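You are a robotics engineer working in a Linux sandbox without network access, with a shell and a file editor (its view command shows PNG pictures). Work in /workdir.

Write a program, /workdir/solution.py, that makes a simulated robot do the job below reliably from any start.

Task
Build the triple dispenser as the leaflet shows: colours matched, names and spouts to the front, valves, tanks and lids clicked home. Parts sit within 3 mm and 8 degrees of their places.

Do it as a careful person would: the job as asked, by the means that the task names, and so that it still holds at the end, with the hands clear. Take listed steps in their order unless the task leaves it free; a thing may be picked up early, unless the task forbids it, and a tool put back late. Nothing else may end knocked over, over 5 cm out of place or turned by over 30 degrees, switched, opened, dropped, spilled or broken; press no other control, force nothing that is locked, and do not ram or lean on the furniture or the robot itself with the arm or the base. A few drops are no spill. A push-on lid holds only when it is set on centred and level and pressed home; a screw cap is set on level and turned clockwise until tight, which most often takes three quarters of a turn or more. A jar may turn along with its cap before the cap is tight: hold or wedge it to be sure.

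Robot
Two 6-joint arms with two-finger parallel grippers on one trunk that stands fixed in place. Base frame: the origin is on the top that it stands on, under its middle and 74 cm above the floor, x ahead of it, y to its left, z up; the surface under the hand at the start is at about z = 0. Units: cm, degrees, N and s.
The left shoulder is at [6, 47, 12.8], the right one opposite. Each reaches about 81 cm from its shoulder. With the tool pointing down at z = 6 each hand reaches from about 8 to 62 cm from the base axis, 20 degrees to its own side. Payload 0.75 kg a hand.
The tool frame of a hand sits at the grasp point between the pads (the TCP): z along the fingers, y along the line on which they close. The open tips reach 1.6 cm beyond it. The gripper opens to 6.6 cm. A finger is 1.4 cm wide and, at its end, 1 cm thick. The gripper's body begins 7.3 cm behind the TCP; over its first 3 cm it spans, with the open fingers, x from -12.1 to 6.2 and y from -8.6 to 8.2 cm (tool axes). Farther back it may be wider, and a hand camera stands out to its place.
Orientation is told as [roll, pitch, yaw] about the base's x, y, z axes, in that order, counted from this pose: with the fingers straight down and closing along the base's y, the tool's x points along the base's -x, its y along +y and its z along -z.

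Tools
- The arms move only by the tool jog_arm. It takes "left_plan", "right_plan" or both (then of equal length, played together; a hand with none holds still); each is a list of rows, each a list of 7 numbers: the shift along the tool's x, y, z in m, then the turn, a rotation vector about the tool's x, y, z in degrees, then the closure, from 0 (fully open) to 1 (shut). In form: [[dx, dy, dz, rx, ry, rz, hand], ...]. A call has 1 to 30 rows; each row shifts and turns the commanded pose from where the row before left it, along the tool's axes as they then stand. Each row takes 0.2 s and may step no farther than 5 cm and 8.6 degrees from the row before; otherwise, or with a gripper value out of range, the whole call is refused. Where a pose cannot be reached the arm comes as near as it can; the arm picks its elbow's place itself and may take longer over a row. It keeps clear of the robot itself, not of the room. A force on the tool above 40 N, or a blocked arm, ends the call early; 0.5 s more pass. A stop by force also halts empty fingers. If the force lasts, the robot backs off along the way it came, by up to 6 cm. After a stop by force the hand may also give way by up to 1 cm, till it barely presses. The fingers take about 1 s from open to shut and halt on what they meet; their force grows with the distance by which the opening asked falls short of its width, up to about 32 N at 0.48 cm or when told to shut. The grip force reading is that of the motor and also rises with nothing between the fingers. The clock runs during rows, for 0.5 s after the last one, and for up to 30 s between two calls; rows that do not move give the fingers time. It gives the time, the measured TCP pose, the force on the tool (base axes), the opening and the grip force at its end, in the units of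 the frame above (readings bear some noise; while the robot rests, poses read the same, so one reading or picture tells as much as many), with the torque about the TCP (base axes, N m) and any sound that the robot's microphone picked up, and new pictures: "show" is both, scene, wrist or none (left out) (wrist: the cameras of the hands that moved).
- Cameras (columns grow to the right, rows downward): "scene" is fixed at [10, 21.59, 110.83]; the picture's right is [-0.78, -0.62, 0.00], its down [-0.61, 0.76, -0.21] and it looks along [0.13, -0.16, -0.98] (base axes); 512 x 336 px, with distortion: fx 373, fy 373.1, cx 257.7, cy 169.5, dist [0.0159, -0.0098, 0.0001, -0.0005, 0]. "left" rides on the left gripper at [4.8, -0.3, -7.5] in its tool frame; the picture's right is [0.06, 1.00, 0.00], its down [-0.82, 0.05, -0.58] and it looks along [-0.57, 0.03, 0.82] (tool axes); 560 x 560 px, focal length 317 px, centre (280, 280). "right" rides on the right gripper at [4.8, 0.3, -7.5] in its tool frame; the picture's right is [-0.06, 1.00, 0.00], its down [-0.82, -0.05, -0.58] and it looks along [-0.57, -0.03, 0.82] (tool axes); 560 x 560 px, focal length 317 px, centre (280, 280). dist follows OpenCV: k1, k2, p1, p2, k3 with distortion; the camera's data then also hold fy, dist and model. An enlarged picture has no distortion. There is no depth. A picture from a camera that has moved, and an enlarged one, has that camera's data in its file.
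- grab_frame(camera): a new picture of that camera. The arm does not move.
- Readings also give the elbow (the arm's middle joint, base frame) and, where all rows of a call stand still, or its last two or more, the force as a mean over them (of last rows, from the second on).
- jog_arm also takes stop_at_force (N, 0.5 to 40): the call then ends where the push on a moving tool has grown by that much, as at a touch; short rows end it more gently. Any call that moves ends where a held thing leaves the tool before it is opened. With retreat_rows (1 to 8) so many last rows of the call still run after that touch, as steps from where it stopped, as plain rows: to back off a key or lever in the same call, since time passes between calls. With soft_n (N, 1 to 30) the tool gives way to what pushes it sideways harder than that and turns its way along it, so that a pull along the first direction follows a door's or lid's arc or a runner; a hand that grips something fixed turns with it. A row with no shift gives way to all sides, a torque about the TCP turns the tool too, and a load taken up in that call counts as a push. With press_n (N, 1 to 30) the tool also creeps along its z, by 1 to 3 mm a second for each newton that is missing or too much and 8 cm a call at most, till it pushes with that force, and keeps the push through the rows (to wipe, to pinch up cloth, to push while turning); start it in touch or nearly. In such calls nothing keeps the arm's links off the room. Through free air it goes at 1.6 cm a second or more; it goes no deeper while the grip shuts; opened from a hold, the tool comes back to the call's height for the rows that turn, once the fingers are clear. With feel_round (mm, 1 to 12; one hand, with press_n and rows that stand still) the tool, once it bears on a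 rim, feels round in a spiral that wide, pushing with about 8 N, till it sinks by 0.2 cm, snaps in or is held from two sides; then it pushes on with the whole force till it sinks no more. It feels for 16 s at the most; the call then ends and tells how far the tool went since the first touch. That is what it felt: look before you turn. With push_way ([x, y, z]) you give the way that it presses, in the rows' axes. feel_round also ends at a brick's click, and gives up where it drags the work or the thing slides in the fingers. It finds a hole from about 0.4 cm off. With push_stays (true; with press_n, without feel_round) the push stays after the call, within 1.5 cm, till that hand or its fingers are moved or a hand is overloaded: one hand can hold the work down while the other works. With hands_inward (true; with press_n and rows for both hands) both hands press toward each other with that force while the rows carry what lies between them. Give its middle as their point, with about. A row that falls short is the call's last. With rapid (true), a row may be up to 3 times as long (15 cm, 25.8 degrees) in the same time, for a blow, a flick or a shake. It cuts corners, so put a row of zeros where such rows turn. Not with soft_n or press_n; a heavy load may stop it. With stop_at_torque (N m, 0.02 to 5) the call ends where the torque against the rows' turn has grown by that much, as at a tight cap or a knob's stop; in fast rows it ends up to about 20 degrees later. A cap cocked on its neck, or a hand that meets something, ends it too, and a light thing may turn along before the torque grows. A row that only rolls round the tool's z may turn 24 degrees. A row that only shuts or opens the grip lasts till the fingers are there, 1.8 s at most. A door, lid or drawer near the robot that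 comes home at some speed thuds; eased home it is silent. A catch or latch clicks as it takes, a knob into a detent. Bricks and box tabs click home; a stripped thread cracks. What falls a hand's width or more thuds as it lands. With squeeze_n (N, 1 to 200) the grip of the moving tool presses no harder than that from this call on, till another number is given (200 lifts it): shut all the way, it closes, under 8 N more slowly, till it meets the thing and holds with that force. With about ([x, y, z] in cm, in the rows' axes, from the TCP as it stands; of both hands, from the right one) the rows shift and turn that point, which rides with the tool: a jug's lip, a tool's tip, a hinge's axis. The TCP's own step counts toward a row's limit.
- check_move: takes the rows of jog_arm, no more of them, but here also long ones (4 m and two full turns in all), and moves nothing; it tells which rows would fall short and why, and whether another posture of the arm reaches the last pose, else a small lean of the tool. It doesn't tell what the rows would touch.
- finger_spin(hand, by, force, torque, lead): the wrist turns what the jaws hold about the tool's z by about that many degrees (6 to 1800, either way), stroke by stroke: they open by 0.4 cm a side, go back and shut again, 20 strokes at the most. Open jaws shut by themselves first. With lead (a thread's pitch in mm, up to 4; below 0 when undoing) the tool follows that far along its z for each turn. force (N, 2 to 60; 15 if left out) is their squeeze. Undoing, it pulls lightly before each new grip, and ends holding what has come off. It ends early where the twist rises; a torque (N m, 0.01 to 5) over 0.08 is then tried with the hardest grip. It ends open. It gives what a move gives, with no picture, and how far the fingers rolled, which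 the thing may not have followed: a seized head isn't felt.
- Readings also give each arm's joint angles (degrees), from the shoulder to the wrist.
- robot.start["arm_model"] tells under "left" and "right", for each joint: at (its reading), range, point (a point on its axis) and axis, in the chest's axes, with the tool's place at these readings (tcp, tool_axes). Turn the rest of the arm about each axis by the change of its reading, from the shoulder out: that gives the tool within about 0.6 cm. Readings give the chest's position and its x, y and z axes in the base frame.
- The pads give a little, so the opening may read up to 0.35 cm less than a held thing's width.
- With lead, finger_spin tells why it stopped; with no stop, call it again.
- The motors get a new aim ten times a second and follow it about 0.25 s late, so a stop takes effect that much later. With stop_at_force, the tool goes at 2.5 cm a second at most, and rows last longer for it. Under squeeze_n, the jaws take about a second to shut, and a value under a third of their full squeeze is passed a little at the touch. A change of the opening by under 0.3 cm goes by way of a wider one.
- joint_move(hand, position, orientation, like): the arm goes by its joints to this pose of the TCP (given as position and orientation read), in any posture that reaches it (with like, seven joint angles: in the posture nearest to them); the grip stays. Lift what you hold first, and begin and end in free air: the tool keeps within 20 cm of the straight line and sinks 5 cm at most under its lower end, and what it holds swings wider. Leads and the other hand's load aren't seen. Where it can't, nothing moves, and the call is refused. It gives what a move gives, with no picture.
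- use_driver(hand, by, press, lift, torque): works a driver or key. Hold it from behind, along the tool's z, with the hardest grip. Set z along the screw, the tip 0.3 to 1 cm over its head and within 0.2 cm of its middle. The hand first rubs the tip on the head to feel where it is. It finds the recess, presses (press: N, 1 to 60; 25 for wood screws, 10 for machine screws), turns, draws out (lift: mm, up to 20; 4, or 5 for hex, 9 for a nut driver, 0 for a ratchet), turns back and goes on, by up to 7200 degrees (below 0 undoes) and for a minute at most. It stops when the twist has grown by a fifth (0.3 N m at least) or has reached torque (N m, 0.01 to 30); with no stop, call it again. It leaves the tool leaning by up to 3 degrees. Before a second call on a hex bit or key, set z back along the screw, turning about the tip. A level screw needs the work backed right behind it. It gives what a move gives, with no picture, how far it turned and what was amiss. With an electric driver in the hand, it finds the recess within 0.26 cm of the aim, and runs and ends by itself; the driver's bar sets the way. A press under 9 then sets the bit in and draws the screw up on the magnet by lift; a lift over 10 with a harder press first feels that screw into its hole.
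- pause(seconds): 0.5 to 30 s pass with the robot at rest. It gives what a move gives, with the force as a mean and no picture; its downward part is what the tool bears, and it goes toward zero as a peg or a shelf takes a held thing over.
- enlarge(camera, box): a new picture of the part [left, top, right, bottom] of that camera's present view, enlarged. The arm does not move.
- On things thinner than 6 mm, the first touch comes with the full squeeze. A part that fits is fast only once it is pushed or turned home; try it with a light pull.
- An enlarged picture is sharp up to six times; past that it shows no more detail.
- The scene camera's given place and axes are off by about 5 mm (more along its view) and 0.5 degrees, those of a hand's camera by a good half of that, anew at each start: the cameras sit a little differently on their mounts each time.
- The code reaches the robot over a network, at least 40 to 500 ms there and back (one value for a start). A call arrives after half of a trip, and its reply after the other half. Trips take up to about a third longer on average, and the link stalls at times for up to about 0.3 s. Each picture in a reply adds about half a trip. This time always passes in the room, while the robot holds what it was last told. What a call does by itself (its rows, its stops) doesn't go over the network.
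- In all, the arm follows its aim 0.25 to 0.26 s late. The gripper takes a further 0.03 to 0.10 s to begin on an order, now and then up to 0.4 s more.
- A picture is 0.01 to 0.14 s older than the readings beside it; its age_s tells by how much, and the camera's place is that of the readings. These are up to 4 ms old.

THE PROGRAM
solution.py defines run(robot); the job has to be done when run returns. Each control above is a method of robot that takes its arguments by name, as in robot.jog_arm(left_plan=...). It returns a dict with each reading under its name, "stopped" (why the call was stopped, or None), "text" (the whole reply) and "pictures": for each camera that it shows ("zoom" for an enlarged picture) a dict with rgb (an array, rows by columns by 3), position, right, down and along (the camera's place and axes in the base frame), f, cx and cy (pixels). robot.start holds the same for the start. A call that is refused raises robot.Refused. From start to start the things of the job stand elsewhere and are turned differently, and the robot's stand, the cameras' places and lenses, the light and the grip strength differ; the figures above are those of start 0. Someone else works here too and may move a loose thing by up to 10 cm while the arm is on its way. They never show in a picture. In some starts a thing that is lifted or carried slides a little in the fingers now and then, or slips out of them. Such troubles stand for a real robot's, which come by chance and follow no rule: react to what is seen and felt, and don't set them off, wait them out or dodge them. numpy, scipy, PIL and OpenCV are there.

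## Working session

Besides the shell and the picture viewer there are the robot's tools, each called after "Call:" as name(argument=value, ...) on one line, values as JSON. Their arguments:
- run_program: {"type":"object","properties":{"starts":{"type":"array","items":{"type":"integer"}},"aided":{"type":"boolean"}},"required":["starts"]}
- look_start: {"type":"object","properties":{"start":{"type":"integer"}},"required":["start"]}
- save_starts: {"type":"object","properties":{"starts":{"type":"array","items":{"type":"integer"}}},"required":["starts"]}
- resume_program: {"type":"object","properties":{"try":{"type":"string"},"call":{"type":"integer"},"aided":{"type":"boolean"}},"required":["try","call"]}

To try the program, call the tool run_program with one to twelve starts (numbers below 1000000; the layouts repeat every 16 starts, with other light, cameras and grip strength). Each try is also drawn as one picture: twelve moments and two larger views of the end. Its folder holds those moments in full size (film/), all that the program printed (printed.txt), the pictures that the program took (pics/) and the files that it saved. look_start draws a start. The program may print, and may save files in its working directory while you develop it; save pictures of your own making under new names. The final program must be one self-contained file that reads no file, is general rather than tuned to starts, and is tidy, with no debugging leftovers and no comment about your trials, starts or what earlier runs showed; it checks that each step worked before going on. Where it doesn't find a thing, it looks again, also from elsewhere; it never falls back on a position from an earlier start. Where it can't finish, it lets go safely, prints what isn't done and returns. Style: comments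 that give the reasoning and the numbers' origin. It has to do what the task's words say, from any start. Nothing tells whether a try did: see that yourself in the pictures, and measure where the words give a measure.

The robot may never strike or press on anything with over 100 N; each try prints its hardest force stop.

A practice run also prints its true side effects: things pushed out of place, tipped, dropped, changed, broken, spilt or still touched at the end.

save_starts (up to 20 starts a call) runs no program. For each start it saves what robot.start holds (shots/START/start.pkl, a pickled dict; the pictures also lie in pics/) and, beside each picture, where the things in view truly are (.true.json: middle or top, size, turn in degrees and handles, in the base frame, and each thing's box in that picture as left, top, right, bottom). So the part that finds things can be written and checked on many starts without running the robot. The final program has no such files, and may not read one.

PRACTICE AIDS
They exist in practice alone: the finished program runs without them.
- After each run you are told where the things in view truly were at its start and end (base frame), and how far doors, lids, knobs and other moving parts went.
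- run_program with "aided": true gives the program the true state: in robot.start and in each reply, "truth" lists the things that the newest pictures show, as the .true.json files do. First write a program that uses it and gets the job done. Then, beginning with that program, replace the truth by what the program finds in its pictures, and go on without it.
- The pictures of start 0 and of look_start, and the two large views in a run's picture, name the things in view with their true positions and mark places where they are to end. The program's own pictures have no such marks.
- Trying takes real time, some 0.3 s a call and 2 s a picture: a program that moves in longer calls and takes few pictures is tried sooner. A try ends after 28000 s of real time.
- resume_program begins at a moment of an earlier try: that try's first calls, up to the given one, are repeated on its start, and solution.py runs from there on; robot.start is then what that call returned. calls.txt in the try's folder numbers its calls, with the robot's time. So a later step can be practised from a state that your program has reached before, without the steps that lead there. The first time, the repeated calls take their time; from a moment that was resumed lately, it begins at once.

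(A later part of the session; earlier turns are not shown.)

Call:
run_program(starts=[0,1,2,3,4,5,6,7,8,9,10,11], aided=true)

```text
start 0: the program ran to its end; ended at 79 s after 52 calls; force stops 0; side effects: none; picture: runs/006_start0/film.png
truly, at the start (base frame, cm): name plate middle [15.7, -16.6, 1.2], turned 131.0 degrees; rubber seal middle [16.5, 18.6, 0.5], turned 110.0 degrees; strainer middle [23.8, 10.5, 1.5], turned 38.0 degrees; name plate middle [49.2, -20.2, 1.2], turned -143.0 degrees; rubber seal middle [49.0, 7.9, 0.5], turned -74.0 degrees; strainer middle [49.9, -0.7, 1.5], turned -83.0 degrees; name plate middle [52.6, -6.6, 1.2], turned -10.0 degrees; rubber seal middle [32.6, 40.7, 0.5], turned -85.0 degrees; strainer middle [38.5, -18.6, 1.5], turned -115.0 degrees; dosing valve middle [31.1, 49.5, 2.6], turned 72.0 degrees; dispenser tank middle [40.4, 32.2, 4.0], turned -92.0 degrees; tank lid middle [38.9, -28.6, 1.2], turned 55.0 degrees; dosing valve middle [30.9, 30.4, 2.6], turned -95.0 degrees; dispenser tank middle [51.8, 42.2, 4.0], turned -171.0 degrees; tank lid middle [41.2, -9.5, 1.2], turned -82.0 degrees; dosing valve middle [40.6, 40.3, 2.6], turned -96.0 degrees
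truly, at the end (base frame, cm): name plate middle [15.7, -16.6, 1.2], turned 131.0 degrees; rubber seal middle [16.5, 18.6, 0.5], turned 110.0 degrees; strainer middle [23.8, 10.5, 1.5], turned 38.0 degrees; rubber seal middle [49.0, 7.9, 0.5], turned -74.0 degrees; strainer middle [49.9, -0.7, 1.5], turned -83.0 degrees; name plate middle [52.6, -6.6, 1.2], turned -10.0 degrees; rubber seal middle [32.6, 40.7, 0.5], turned -85.0 degrees; strainer middle [38.5, -18.6, 1.5], turned -115.0 degrees; dosing valve middle [31.1, 49.5, 2.6], turned 72.0 degrees; dispenser tank middle [40.4, 32.2, 4.0], turned -92.0 degrees; tank lid middle [38.9, -28.6, 1.2], turned 55.0 degrees; dosing valve middle [30.9, 30.4, 2.6], turned -95.0 degrees; dispenser tank middle [51.8, 42.2, 4.0], turned -171.0 degrees; tank lid middle [41.2, -9.5, 1.2], turned -82.0 degrees; dosing valve middle [40.6, 40.3, 2.6], turned -96.0 degrees; dispenser tank middle [47.1, 22.1, 4.0], turned -97.0 degrees

start 1: the program ran to its end; ended at 63 s after 52 calls; force stops 0; side effects: none; picture: runs/006_start1/film.png
truly, at the start (base frame, cm): name plate middle [16.1, -18.5, 1.2], turned 119.0 degrees; rubber seal middle [39.6, 12.6, 0.5], turned 169.0 degrees; strainer middle [20.7, -26.2, 1.5], turned -81.0 degrees; name plate middle [11.8, -29.9, 1.2], turned -66.0 degrees; rubber seal middle [28.7, 42.5, 0.5], turned 70.0 degrees; strainer middle [44.3, -15.2, 1.5], turned -53.0 degrees; name plate middle [28.1, -16.0, 1.2], turned 112.0 degrees; rubber seal middle [44.1, 44.1, 0.5], turned 79.0 degrees; strainer middle [56.9, -20.2, 1.5], turned 43.0 degrees; dosing valve middle [26.4, 50.3, 2.6], turned 126.0 degrees; dispenser tank middle [40.8, 33.2, 4.0], turned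 -65.0 degrees; tank lid middle [46.6, -33.4, 1.2], turned -57.0 degrees; dosing valve middle [31.5, 24.4, 2.6], turned -70.0 degrees; dispenser tank middle [55.1, 39.7, 4.0], turned 177.0 degrees; tank lid middle [36.6, -16.0, 1.2], turned -91.0 degrees; dosing valve middle [21.9, 35.2, 2.6], turned -110.0 degrees
truly, at the end (base frame, cm): name plate middle [16.1, -18.5, 1.2], turned 119.0 degrees; rubber seal middle [39.6, 12.6, 0.5], turned 169.0 degrees; strainer middle [20.7, -26.2, 1.5], turned -81.0 degrees; name plate middle [11.8, -29.9, 1.2], turned -66.0 degrees; rubber seal middle [28.7, 42.5, 0.5], turned 70.0 degrees; strainer middle [44.3, -15.2, 1.5], turned -53.0 degrees; name plate middle [28.1, -16.0, 1.2], turned 112.0 degrees; rubber seal middle [44.1, 44.1, 0.5], turned 79.0 degrees; strainer middle [56.9, -20.2, 1.5], turned 43.0 degrees; dosing valve middle [26.4, 50.3, 2.6], turned 126.0 degrees; dispenser tank middle [40.8, 33.2, 4.0], turned -65.0 degrees; tank lid middle [46.6, -33.4, 1.2], turned -57.0 degrees; dosing valve middle [31.5, 24.4, 2.6], turned -70.0 degrees; dispenser tank middle [55.1, 39.7, 4.0], turned 177.0 degrees; tank lid middle [36.6, -16.0, 1.2], turned -91.0 degrees; dosing valve middle [21.9, 35.2, 2.6], turned -110.0 degrees

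start 2: the program ran to its end; ended at 64 s after 52 calls; force stops 0; side effects: none; picture: runs/006_start2/film.png
truly, at the start (base frame, cm): name plate middle [41.2, 0.3, 1.2], turned -171.0 degrees; rubber seal middle [59.2, 54.8, 0.5], turned 148.0 degrees; strainer middle [50.4, -15.4, 1.5], turned -110.0 degrees; name plate middle [16.5, -9.5, 1.2], turned 164.0 degrees; rubber seal middle [47.2, 29.0, 0.5], turned -23.0 degrees; strainer middle [44.7, -25.7, 1.5], turned -166.0 degrees; name plate middle [42.3, 5.5, 1.2], turned 2.0 degrees; strainer middle [47.7, -7.2, 1.5], turned 91.0 degrees; dosing valve middle [26.6, 56.5, 2.6], turned -108.0 degrees; dispenser tank middle [33.9, 42.4, 4.0], turned -87.0 degrees; tank lid middle [25.7, -23.2, 1.2], turned -142.0 degrees; dosing valve middle [17.6, 32.9, 2.6], turned -79.0 degrees; dispenser tank middle [48.1, 44.2, 4.0], turned -105.0 degrees; tank lid middle [26.4, -5.5, 1.2], turned -80.0 degrees; dosing valve middle [21.9, 43.6, 2.6], turned -81.0 degrees; dispenser tank middle [38.9, 29.5, 4.0], turned -120.0 degrees
truly, at the end (base frame, cm): name plate middle [41.2, 0.3, 1.2], turned -171.0 degrees; rubber seal middle [59.2, 54.8, 0.5], turned 148.0 degrees; name plate middle [16.5, -9.5, 1.2], turned 164.0 degrees; rubber seal middle [47.2, 29.0, 0.5], turned -23.0 degrees; name plate middle [42.3, 5.5, 1.2], turned 2.0 degrees; rubber seal middle [47.2, 59.6, 0.5], turned 26.0 degrees; strainer middle [47.7, -7.2, 1.5], turned 91.0 degrees; dosing valve middle [26.6, 56.5, 2.6], turned -108.0 degrees; dispenser tank middle [33.9, 42.4, 4.0], turned -87.0 degrees; tank lid middle [25.7, -23.2, 1.2], turned -142.0 degrees; dosing valve middle [17.6, 32.9, 2.6], turned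 -79.0 degrees; dispenser tank middle [48.1, 44.2, 4.0], turned -105.0 degrees; tank lid middle [26.4, -5.5, 1.2], turned -80.0 degrees; dosing valve middle [21.9, 43.6, 2.6], turned -81.0 degrees; dispenser tank middle [38.9, 29.5, 4.0], turned -120.0 degrees; tank lid middle [27.7, -13.9, 1.2], turned -103.0 degrees

start 3: the program ran to its end; ended at 63 s after 52 calls; force stops 0; side effects: none; picture: runs/006_start3/film.png
truly, at the start (base frame, cm): name plate middle [25.9, -28.7, 1.2], turned 62.0 degrees; strainer middle [20.1, 6.1, 1.5], turned -56.0 degrees; name plate middle [51.5, -9.8, 1.2], turned 132.0 degrees; rubber seal middle [37.2, 27.1, 0.5], turned 146.0 degrees; strainer middle [46.7, 18.3, 1.5], turned -60.0 degrees; name plate middle [51.8, -3.0, 1.2], turned -152.0 degrees; rubber seal middle [38.0, 34.9, 0.5], turned 89.0 degrees; strainer middle [56.8, -18.5, 1.5], turned 5.0 degrees; dosing valve middle [19.6, 38.5, 2.6], turned -64.0 degrees; dispenser tank middle [47.5, 38.3, 4.0], turned -104.0 degrees; tank lid middle [43.1, -30.0, 1.2], turned 62.0 degrees; dosing valve middle [28.7, 29.0, 2.6], turned -72.0 degrees; dispenser tank middle [34.8, 54.8, 4.0], turned -98.0 degrees; tank lid middle [43.9, -4.4, 1.2], turned -117.0 degrees; dosing valve middle [36.1, 41.7, 2.6], turned -74.0 degrees; dispenser tank middle [45.2, 26.7, 4.0], turned -104.0 degrees
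truly, at the end (base frame, cm): name plate middle [25.9, -28.7, 1.2], turned 62.0 degrees; rubber seal middle [53.4, 49.4, 0.5], turned 150.0 degrees; strainer middle [20.1, 6.1, 1.5], turned -56.0 degrees; name plate middle [51.5, -9.8, 1.2], turned 132.0 degrees; rubber seal middle [37.2, 27.1, 0.5], turned 146.0 degrees; strainer middle [46.7, 18.3, 1.5], turned -60.0 degrees; name plate middle [51.8, -3.0, 1.2], turned -152.0 degrees; rubber seal middle [38.0, 34.9, 0.5], turned 89.0 degrees; strainer middle [56.8, -18.5, 1.5], turned 5.0 degrees; dosing valve middle [19.6, 38.5, 2.6], turned -64.0 degrees; dispenser tank middle [47.5, 38.3, 4.0], turned -104.0 degrees; tank lid middle [43.1, -30.0, 1.2], turned 62.0 degrees; dosing valve middle [28.7, 29.0, 2.6], turned -72.0 degrees; dispenser tank middle [34.8, 54.8, 4.0], turned -98.0 degrees; tank lid middle [43.9, -4.4, 1.2], turned -117.0 degrees; dosing valve middle [36.1, 41.7, 2.6], turned -74.0 degrees

start 4: the program ran to its end; ended at 74 s after 52 calls; force stops 0; side effects: none; picture: runs/006_start4/film.png
truly, at the start (base frame, cm): name plate middle [32.7, -19.8, 1.2], turned 107.0 degrees; rubber seal middle [33.3, 56.7, 0.5], turned 90.0 degrees; strainer middle [22.1, -27.9, 1.5], turned -103.0 degrees; name plate middle [19.8, -14.7, 1.2], turned -59.0 degrees; rubber seal middle [18.3, 8.4, 0.5], turned 143.0 degrees; strainer middle [53.4, -28.7, 1.5], turned -129.0 degrees; name plate middle [46.2, -7.8, 1.2], turned -81.0 degrees; rubber seal middle [44.7, 24.4, 0.5], turned -62.0 degrees; strainer middle [49.9, 8.5, 1.5], turned -125.0 degrees; dosing valve middle [22.1, 50.5, 2.6], turned -78.0 degrees; dispenser tank middle [42.4, 39.6, 4.0], turned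 -62.0 degrees; tank lid middle [40.8, -30.7, 1.2], turned 103.0 degrees; dosing valve middle [21.3, 26.7, 2.6], turned -96.0 degrees; dispenser tank middle [47.5, 51.0, 4.0], turned -162.0 degrees; tank lid middle [29.5, -11.2, 1.2], turned -14.0 degrees; dosing valve middle [29.7, 37.5, 2.6], turned -121.0 degrees
truly, at the end (base frame, cm): name plate middle [32.7, -19.8, 1.2], turned 107.0 degrees; rubber seal middle [33.3, 56.7, 0.5], turned 90.0 degrees; strainer middle [22.1, -27.9, 1.5], turned -103.0 degrees; name plate middle [19.8, -14.7, 1.2], turned -59.0 degrees; rubber seal middle [18.3, 8.4, 0.5], turned 143.0 degrees; strainer middle [53.4, -28.7, 1.5], turned -129.0 degrees; name plate middle [46.2, -7.8, 1.2], turned -81.0 degrees; rubber seal middle [44.7, 24.4, 0.5], turned -62.0 degrees; strainer middle [49.9, 8.5, 1.5], turned -125.0 degrees; dosing valve middle [22.1, 50.5, 2.6], turned -78.0 degrees; dispenser tank middle [42.4, 39.6, 4.0], turned -62.0 degrees; tank lid middle [40.8, -30.7, 1.2], turned 103.0 degrees; dosing valve middle [21.3, 26.7, 2.6], turned -96.0 degrees; dispenser tank middle [47.5, 51.0, 4.0], turned -162.0 degrees; tank lid middle [29.5, -11.2, 1.2], turned -14.0 degrees; dosing valve middle [29.7, 37.5, 2.6], turned -121.0 degrees

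start 5: the program ran to its end; ended at 74 s after 52 calls; force stops 0; side effects: none; picture: runs/006_start5/film.png
truly, at the start (base frame, cm): name plate middle [14.1, -26.2, 1.2], turned -143.0 degrees; rubber seal middle [17.3, 15.7, 0.5], turned -140.0 degrees; strainer middle [17.5, -2.9, 1.5], turned -115.0 degrees; name plate middle [45.7, -29.6, 1.2], turned -103.0 degrees; rubber seal middle [50.7, 24.9, 0.5], turned -133.0 degrees; strainer middle [51.9, -5.5, 1.5], turned 165.0 degrees; name plate middle [54.3, -13.4, 1.2], turned 102.0 degrees; rubber seal middle [19.4, 24.3, 0.5], turned 120.0 degrees; strainer middle [60.3, -12.2, 1.5], turned -9.0 degrees; dosing valve middle [19.7, 40.0, 2.6], turned -124.0 degrees; dispenser tank middle [45.4, 39.7, 4.0], turned -64.0 degrees; tank lid middle [29.3, -22.6, 1.2], turned 87.0 degrees; dosing valve middle [30.4, 30.7, 2.6], turned -94.0 degrees; dispenser tank middle [51.0, 51.0, 4.0], turned -111.0 degrees; tank lid middle [32.2, -13.1, 1.2], turned -77.0 degrees; dosing valve middle [32.5, 44.5, 2.6], turned 21.0 degrees
truly, at the end (base frame, cm): name plate middle [14.1, -26.2, 1.2], turned -143.0 degrees; rubber seal middle [17.3, 15.7, 0.5], turned -140.0 degrees; strainer middle [17.5, -2.9, 1.5], turned -115.0 degrees; rubber seal middle [50.7, 24.9, 0.5], turned -133.0 degrees; strainer middle [51.9, -5.5, 1.5], turned 165.0 degrees; rubber seal middle [19.4, 24.3, 0.5], turned 120.0 degrees; strainer middle [60.3, -12.2, 1.5], turned -9.0 degrees; dosing valve middle [19.7, 40.0, 2.6], turned -124.0 degrees; dispenser tank middle [45.4, 39.7, 4.0], turned -64.0 degrees; tank lid middle [29.3, -22.6, 1.2], turned 87.0 degrees; dosing valve middle [30.4, 30.7, 2.6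], turned -94.0 degrees; dispenser tank middle [51.0, 51.0, 4.0], turned -111.0 degrees; tank lid middle [32.2, -13.1, 1.2], turned -77.0 degrees; dosing valve middle [32.5, 44.5, 2.6], turned 21.0 degrees; dispenser tank middle [51.1, 32.0, 4.0], turned -96.0 degrees; tank lid middle [37.7, -21.9, 1.2], turned -14.0 degrees

start 6: the program ran to its end; ended at 78 s after 52 calls; force stops 0; side effects: none; picture: runs/006_start6/film.png
truly, at the start (base frame, cm): name plate middle [21.3, 1.8, 1.2], turned 176.0 degrees; rubber seal middle [21.4, -14.1, 0.5], turned 20.0 degrees; strainer middle [62.9, -25.4, 1.5], turned -171.0 degrees; name plate middle [14.0, -7.1, 1.2], turned -82.0 degrees; rubber seal middle [22.0, -3.5, 0.5], turned -147.0 degrees; strainer middle [44.5, 2.5, 1.5], turned -62.0 degrees; name plate middle [59.2, -17.5, 1.2], turned 41.0 degrees; rubber seal middle [44.2, 11.0, 0.5], turned 52.0 degrees; strainer middle [31.0, -25.8, 1.5], turned -126.0 degrees; dosing valve middle [34.2, 40.4, 2.6], turned -105.0 degrees; dispenser tank middle [39.7, 29.1, 4.0], turned -65.0 degrees; tank lid middle [37.8, -44.0, 1.2], turned 33.0 degrees; dosing valve middle [23.3, 19.3, 2.6], turned -84.0 degrees; dispenser tank middle [47.2, 38.1, 4.0], turned -124.0 degrees; tank lid middle [45.0, -14.1, 1.2], turned -109.0 degrees; dosing valve middle [26.4, 28.2, 2.6], turned -104.0 degrees
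truly, at the end (base frame, cm): name plate middle [21.3, 1.8, 1.2], turned 176.0 degrees; rubber seal middle [21.4, -14.1, 0.5], turned 20.0 degrees; strainer middle [62.9, -25.4, 1.5], turned -171.0 degrees; name plate middle [14.0, -7.1, 1.2], turned -82.0 degrees; rubber seal middle [22.0, -3.5, 0.5], turned -147.0 degrees; strainer middle [44.5, 2.5, 1.5], turned -62.0 degrees; name plate middle [59.2, -17.5, 1.2], turned 41.0 degrees; rubber seal middle [44.2, 11.0, 0.5], turned 52.0 degrees; strainer middle [31.0, -25.8, 1.5], turned -126.0 degrees; dosing valve middle [34.2, 40.4, 2.6], turned -105.0 degrees; dispenser tank middle [39.7, 29.1, 4.0], turned -65.0 degrees; tank lid middle [37.8, -44.0, 1.2], turned 33.0 degrees; dosing valve middle [23.3, 19.3, 2.6], turned -84.0 degrees; dispenser tank middle [47.2, 38.1, 4.0], turned -124.0 degrees; tank lid middle [45.0, -14.1, 1.2], turned -109.0 degrees; dosing valve middle [26.4, 28.2, 2.6], turned -104.0 degrees

start 7: the program ran to its end; ended at 66 s after 52 calls; force stops 0; side effects: none; picture: runs/006_start7/film.png
truly, at the start (base frame, cm): name plate middle [41.3, -1.7, 1.2], turned 35.0 degrees; rubber seal middle [54.4, 49.4, 0.5], turned 102.0 degrees; strainer middle [18.9, -25.4, 1.5], turned -148.0 degrees; name plate middle [39.6, -17.1, 1.2], turned -85.0 degrees; rubber seal middle [49.1, 40.0, 0.5], turned -53.0 degrees; strainer middle [42.2, 16.5, 1.5], turned -70.0 degrees; name plate middle [53.7, -23.6, 1.2], turned 4.0 degrees; rubber seal middle [34.0, 50.5, 0.5], turned 107.0 degrees; strainer middle [23.6, -4.8, 1.5], turned -179.0 degrees; dosing valve middle [19.5, 52.2, 2.6], turned -107.0 degrees; dispenser tank middle [33.5, 41.5, 4.0],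 turned -85.0 degrees; tank lid middle [36.0, -26.0, 1.2], turned -84.0 degrees; dosing valve middle [21.8, 34.7, 2.6], turned -66.0 degrees; dispenser tank middle [34.8, 59.5, 4.0], turned -91.0 degrees; tank lid middle [31.9, -5.5, 1.2], turned -83.0 degrees; dosing valve middle [23.0, 44.3, 2.6], turned -97.0 degrees
truly, at the end (base frame, cm): name plate middle [41.3, -1.7, 1.2], turned 35.0 degrees; rubber seal middle [54.4, 49.4, 0.5], turned 102.0 degrees; strainer middle [18.9, -25.4, 1.5], turned -148.0 degrees; name plate middle [39.6, -17.1, 1.2], turned -85.0 degrees; rubber seal middle [49.1, 40.0, 0.5], turned -53.0 degrees; strainer middle [42.2, 16.5, 1.5], turned -70.0 degrees; name plate middle [53.7, -23.6, 1.2], turned 4.0 degrees; rubber seal middle [34.0, 50.5, 0.5], turned 107.0 degrees; strainer middle [23.6, -4.8, 1.5], turned -179.0 degrees; dosing valve middle [19.5, 52.2, 2.6], turned -107.0 degrees; dispenser tank middle [33.5, 41.5, 4.0], turned -85.0 degrees; tank lid middle [36.0, -26.0, 1.2], turned -84.0 degrees; dosing valve middle [21.8, 34.7, 2.6], turned -66.0 degrees; dispenser tank middle [34.8, 59.5, 4.0], turned -91.0 degrees; tank lid middle [31.9, -5.5, 1.2], turned -83.0 degrees; dosing valve middle [23.0, 44.3, 2.6], turned -97.0 degrees

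start 8: the program ran to its end; ended at 66 s after 52 calls; force stops 0; side effects: none; picture: runs/006_start8/film.png
truly, at the start (base frame, cm): name plate middle [22.6, 15.8, 1.2], turned -23.0 degrees; rubber seal middle [44.4, 14.3, 0.5], turned 138.0 degrees; strainer middle [51.4, 22.3, 1.5], turned 1.0 degrees; name plate middle [50.8, -24.7, 1.2], turned 159.0 degrees; strainer middle [16.6, -5.8, 1.5], turned 77.0 degrees; name plate middle [21.2, 3.1, 1.2], turned -40.0 degrees; rubber seal middle [44.9, 20.4, 0.5], turned -51.0 degrees; strainer middle [16.5, -14.9, 1.5], turned 121.0 degrees; dosing valve middle [31.6, 52.1, 2.6], turned -84.0 degrees; dispenser tank middle [39.9, 46.9, 4.0], turned -78.0 degrees; tank lid middle [33.3, -20.4, 1.2], turned -42.0 degrees; dosing valve middle [18.3, 32.9, 2.6], turned -102.0 degrees; dispenser tank middle [59.8, 42.8, 4.0], turned -105.0 degrees; tank lid middle [46.7, 3.5, 1.2], turned 59.0 degrees; dosing valve middle [27.9, 41.0, 2.6], turned -80.0 degrees; dispenser tank middle [43.9, 31.9, 4.0], turned -135.0 degrees
truly, at the end (base frame, cm): name plate middle [22.6, 15.8, 1.2], turned -23.0 degrees; rubber seal middle [44.4, 14.3, 0.5], turned 138.0 degrees; strainer middle [51.4, 22.3, 1.5], turned 1.0 degrees; name plate middle [50.8, -24.7, 1.2], turned 159.0 degrees; rubber seal middle [47.7, 56.3, 0.5], turned -58.0 degrees; strainer middle [16.6, -5.8, 1.5], turned 77.0 degrees; name plate middle [21.2, 3.1, 1.2], turned -40.0 degrees; rubber seal middle [44.9, 20.4, 0.5], turned -51.0 degrees; strainer middle [16.5, -14.9, 1.5], turned 121.0 degrees; dosing valve middle [31.6, 52.1, 2.6], turned -84.0 degrees; dispenser tank middle [39.9, 46.9, 4.0], turned -78.0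 degrees; tank lid middle [33.3, -20.4, 1.2], turned -42.0 degrees; dosing valve middle [18.3, 32.9, 2.6], turned -102.0 degrees; dispenser tank middle [59.8, 42.8, 4.0], turned -105.0 degrees; tank lid middle [46.7, 3.5, 1.2], turned 59.0 degrees; dosing valve middle [27.9, 41.0, 2.6], turned -80.0 degrees

start 9: the program ran to its end; ended at 72 s after 52 calls; force stops 0; side effects: none; picture: runs/006_start9/film.png
truly, at the start (base frame, cm): name plate middle [12.8, -19.1, 1.2], turned 150.0 degrees; rubber seal middle [25.1, 43.2, 0.5], turned -89.0 degrees; strainer middle [23.0, -6.3, 1.5], turned 94.0 degrees; name plate middle [14.9, 11.2, 1.2], turned 158.0 degrees; rubber seal middle [37.8, 20.8, 0.5], turned -171.0 degrees; strainer middle [25.0, -24.3, 1.5], turned 62.0 degrees; name plate middle [51.0, -26.4, 1.2], turned 9.0 degrees; rubber seal middle [53.1, 44.7, 0.5], turned -74.0 degrees; strainer middle [42.0, 10.0, 1.5], turned -102.0 degrees; dosing valve middle [28.5, 54.3, 2.6], turned 157.0 degrees; dispenser tank middle [52.1, 38.6, 4.0], turned -4.0 degrees; tank lid middle [41.5, -30.6, 1.2], turned -176.0 degrees; dosing valve middle [17.6, 36.0, 2.6], turned -80.0 degrees; dispenser tank middle [40.4, 49.9, 4.0], turned -109.0 degrees; tank lid middle [41.0, -4.8, 1.2], turned -107.0 degrees; dosing valve middle [28.2, 36.2, 2.6], turned -57.0 degrees
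truly, at the end (base frame, cm): name plate middle [12.8, -19.1, 1.2], turned 150.0 degrees; rubber seal middle [25.1, 43.2, 0.5], turned -89.0 degrees; strainer middle [23.0, -6.3, 1.5], turned 94.0 degrees; name plate middle [14.9, 11.2, 1.2], turned 158.0 degrees; rubber seal middle [37.8, 20.8, 0.5], turned -171.0 degrees; strainer middle [25.0, -24.3, 1.5], turned 62.0 degrees; name plate middle [51.0, -26.4, 1.2], turned 9.0 degrees; strainer middle [42.0, 10.0, 1.5], turned -102.0 degrees; dosing valve middle [28.5, 54.3, 2.6], turned 157.0 degrees; dispenser tank middle [52.1, 38.6, 4.0], turned -4.0 degrees; tank lid middle [41.5, -30.6, 1.2], turned -176.0 degrees; dosing valve middle [17.6, 36.0, 2.6], turned -80.0 degrees; dispenser tank middle [40.4, 49.9, 4.0], turned -109.0 degrees; tank lid middle [41.0, -4.8, 1.2], turned -107.0 degrees; dosing valve middle [28.2, 36.2, 2.6], turned -57.0 degrees; dispenser tank middle [43.9, 35.7, 4.0], turned -111.0 degrees

start 10: the program ran to its end; ended at 70 s after 52 calls; force stops 0; side effects: none; picture: runs/006_start10/film.png
truly, at the start (base frame, cm): name plate middle [49.9, -11.7, 1.2], turned -57.0 degrees; rubber seal middle [51.3, -1.4, 0.5], turned -23.0 degrees; strainer middle [44.2, -0.2, 1.5], turned -130.0 degrees; name plate middle [62.6, -30.4, 1.2], turned 174.0 degrees; rubber seal middle [31.7, 33.7, 0.5], turned 176.0 degrees; strainer middle [14.1, -8.3, 1.5], turned 142.0 degrees; name plate middle [23.1, -4.1, 1.2], turned 67.0 degrees; rubber seal middle [46.4, 16.1, 0.5], turned -177.0 degrees; strainer middle [35.9, -50.2, 1.5], turned 23.0 degrees; dosing valve middle [18.3, 32.6, 2.6], turned -102.0 degrees; dispenser tank middle [39.8, 21.3, 4.0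], turned -84.0 degrees; tank lid middle [49.9, -30.2, 1.2], turned -53.0 degrees; dosing valve middle [19.4, 9.3, 2.6], turned -139.0 degrees; dispenser tank middle [46.4, 29.1, 4.0], turned -79.0 degrees; tank lid middle [38.3, -19.0, 1.2], turned 133.0 degrees; dosing valve middle [18.1, 19.2, 2.6], turned 17.0 degrees
truly, at the end (base frame, cm): strainer middle [44.2, -0.2, 1.5], turned -130.0 degrees; name plate middle [62.6, -30.4, 1.2], turned 174.0 degrees; rubber seal middle [31.7, 33.7, 0.5], turned 176.0 degrees; strainer middle [14.1, -8.3, 1.5], turned 142.0 degrees; name plate middle [23.1, -4.1, 1.2], turned 67.0 degrees; rubber seal middle [46.4, 16.1, 0.5], turned -177.0 degrees; strainer middle [35.9, -50.2, 1.5], turned 23.0 degrees; dosing valve middle [18.3, 32.6, 2.6], turned -102.0 degrees; dispenser tank middle [39.8, 21.3, 4.0], turned -84.0 degrees; tank lid middle [49.9, -30.2, 1.2], turned -53.0 degrees; dosing valve middle [19.4, 9.3, 2.6], turned -139.0 degrees; dispenser tank middle [46.4, 29.1, 4.0], turned -79.0 degrees; tank lid middle [38.3, -19.0, 1.2], turned 133.0 degrees; dosing valve middle [18.1, 19.2, 2.6], turned 17.0 degrees; dispenser tank middle [46.3, 9.9, 4.0], turned -68.0 degrees; tank lid middle [40.3, -31.0, 1.2], turned -120.0 degrees

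start 11: the program ran to its end; ended at 79 s after 52 calls; force stops 0; side effects: none; picture: runs/006_start11/film.png
truly, at the start (base frame, cm): name plate middle [17.8, -23.3, 1.2], turned 150.0 degrees; rubber seal middle [53.9, 3.9, 0.5], turned -169.0 degrees; strainer middle [49.8, -16.3, 1.5], turned -50.0 degrees; name plate middle [53.0, -25.2, 1.2], turned -170.0 degrees; rubber seal middle [50.7, 56.0, 0.5], turned -76.0 degrees; strainer middle [16.0, 2.0, 1.5], turned 50.0 degrees; name plate middle [24.6, -20.6, 1.2], turned 104.0 degrees; rubber seal middle [52.5, 17.2, 0.5], turned 21.0 degrees; strainer middle [46.5, 0.8, 1.5], turned 20.0 degrees; dosing valve middle [30.9, 50.6, 2.6], turned 137.0 degrees; dispenser tank middle [54.5, 39.5, 4.0], turned -112.0 degrees; tank lid middle [44.1, -35.7, 1.2], turned -118.0 degrees; dosing valve middle [33.2, 29.0, 2.6], turned -62.0 degrees; dispenser tank middle [46.5, 50.1, 4.0], turned -101.0 degrees; tank lid middle [36.1, -11.5, 1.2], turned 175.0 degrees; dosing valve middle [31.6, 39.4, 2.6], turned -82.0 degrees
truly, at the end (base frame, cm): name plate middle [17.8, -23.3, 1.2], turned 150.0 degrees; rubber seal middle [53.9, 3.9, 0.5], turned -169.0 degrees; strainer middle [49.8, -16.3, 1.5], turned -50.0 degrees; name plate middle [53.0, -25.2, 1.2], turned -170.0 degrees; rubber seal middle [50.7, 56.0, 0.5], turned -76.0 degrees; strainer middle [16.0, 2.0, 1.5], turned 50.0 degrees; name plate middle [24.6, -20.6, 1.2], turned 104.0 degrees; rubber seal middle [52.5, 17.2, 0.5], turned 21.0 degrees; strainer middle [46.5, 0.8, 1.5], turned 20.0 degrees; dosing valve middle [30.9, 50.6, 2.6], turned 137.0 degrees; dispenser tank middle [54.5, 39.5, 4.0], turned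 -112.0 degrees; tank lid middle [44.1, -35.7, 1.2], turned -118.0 degrees; dosing valve middle [33.2, 29.0, 2.6], turned -62.0 degrees; dispenser tank middle [46.5, 50.1, 4.0], turned -101.0 degrees; tank lid middle [36.1, -11.5, 1.2], turned 175.0 degrees; dosing valve middle [31.6, 39.4, 2.6], turned -82.0 degrees
```

```bash
df -h /workdir; du -sh /workdir/runs/*
```

```text
Filesystem      Size  Used Avail Use% Mounted on
/dev/vda        252G  2.0G   80G   3% /
8.0M	/workdir/runs/002_start9
41M	/workdir/runs/003_start9
49M	/workdir/runs/004_start9
33M	/workdir/runs/005_start25
33M	/workdir/runs/005_start9
38M	/workdir/runs/006_start0
38M	/workdir/runs/006_start1
37M	/workdir/runs/006_start10
37M	/workdir/runs/006_start11
37M	/workdir/runs/006_start2
38M	/workdir/runs/006_start3
37M	/workdir/runs/006_start4
38M	/workdir/runs/006_start5
37M	/workdir/runs/006_start6
37M	/workdir/runs/006_start7
37M	/workdir/runs/006_start8
37M	/workdir/runs/006_start9
```

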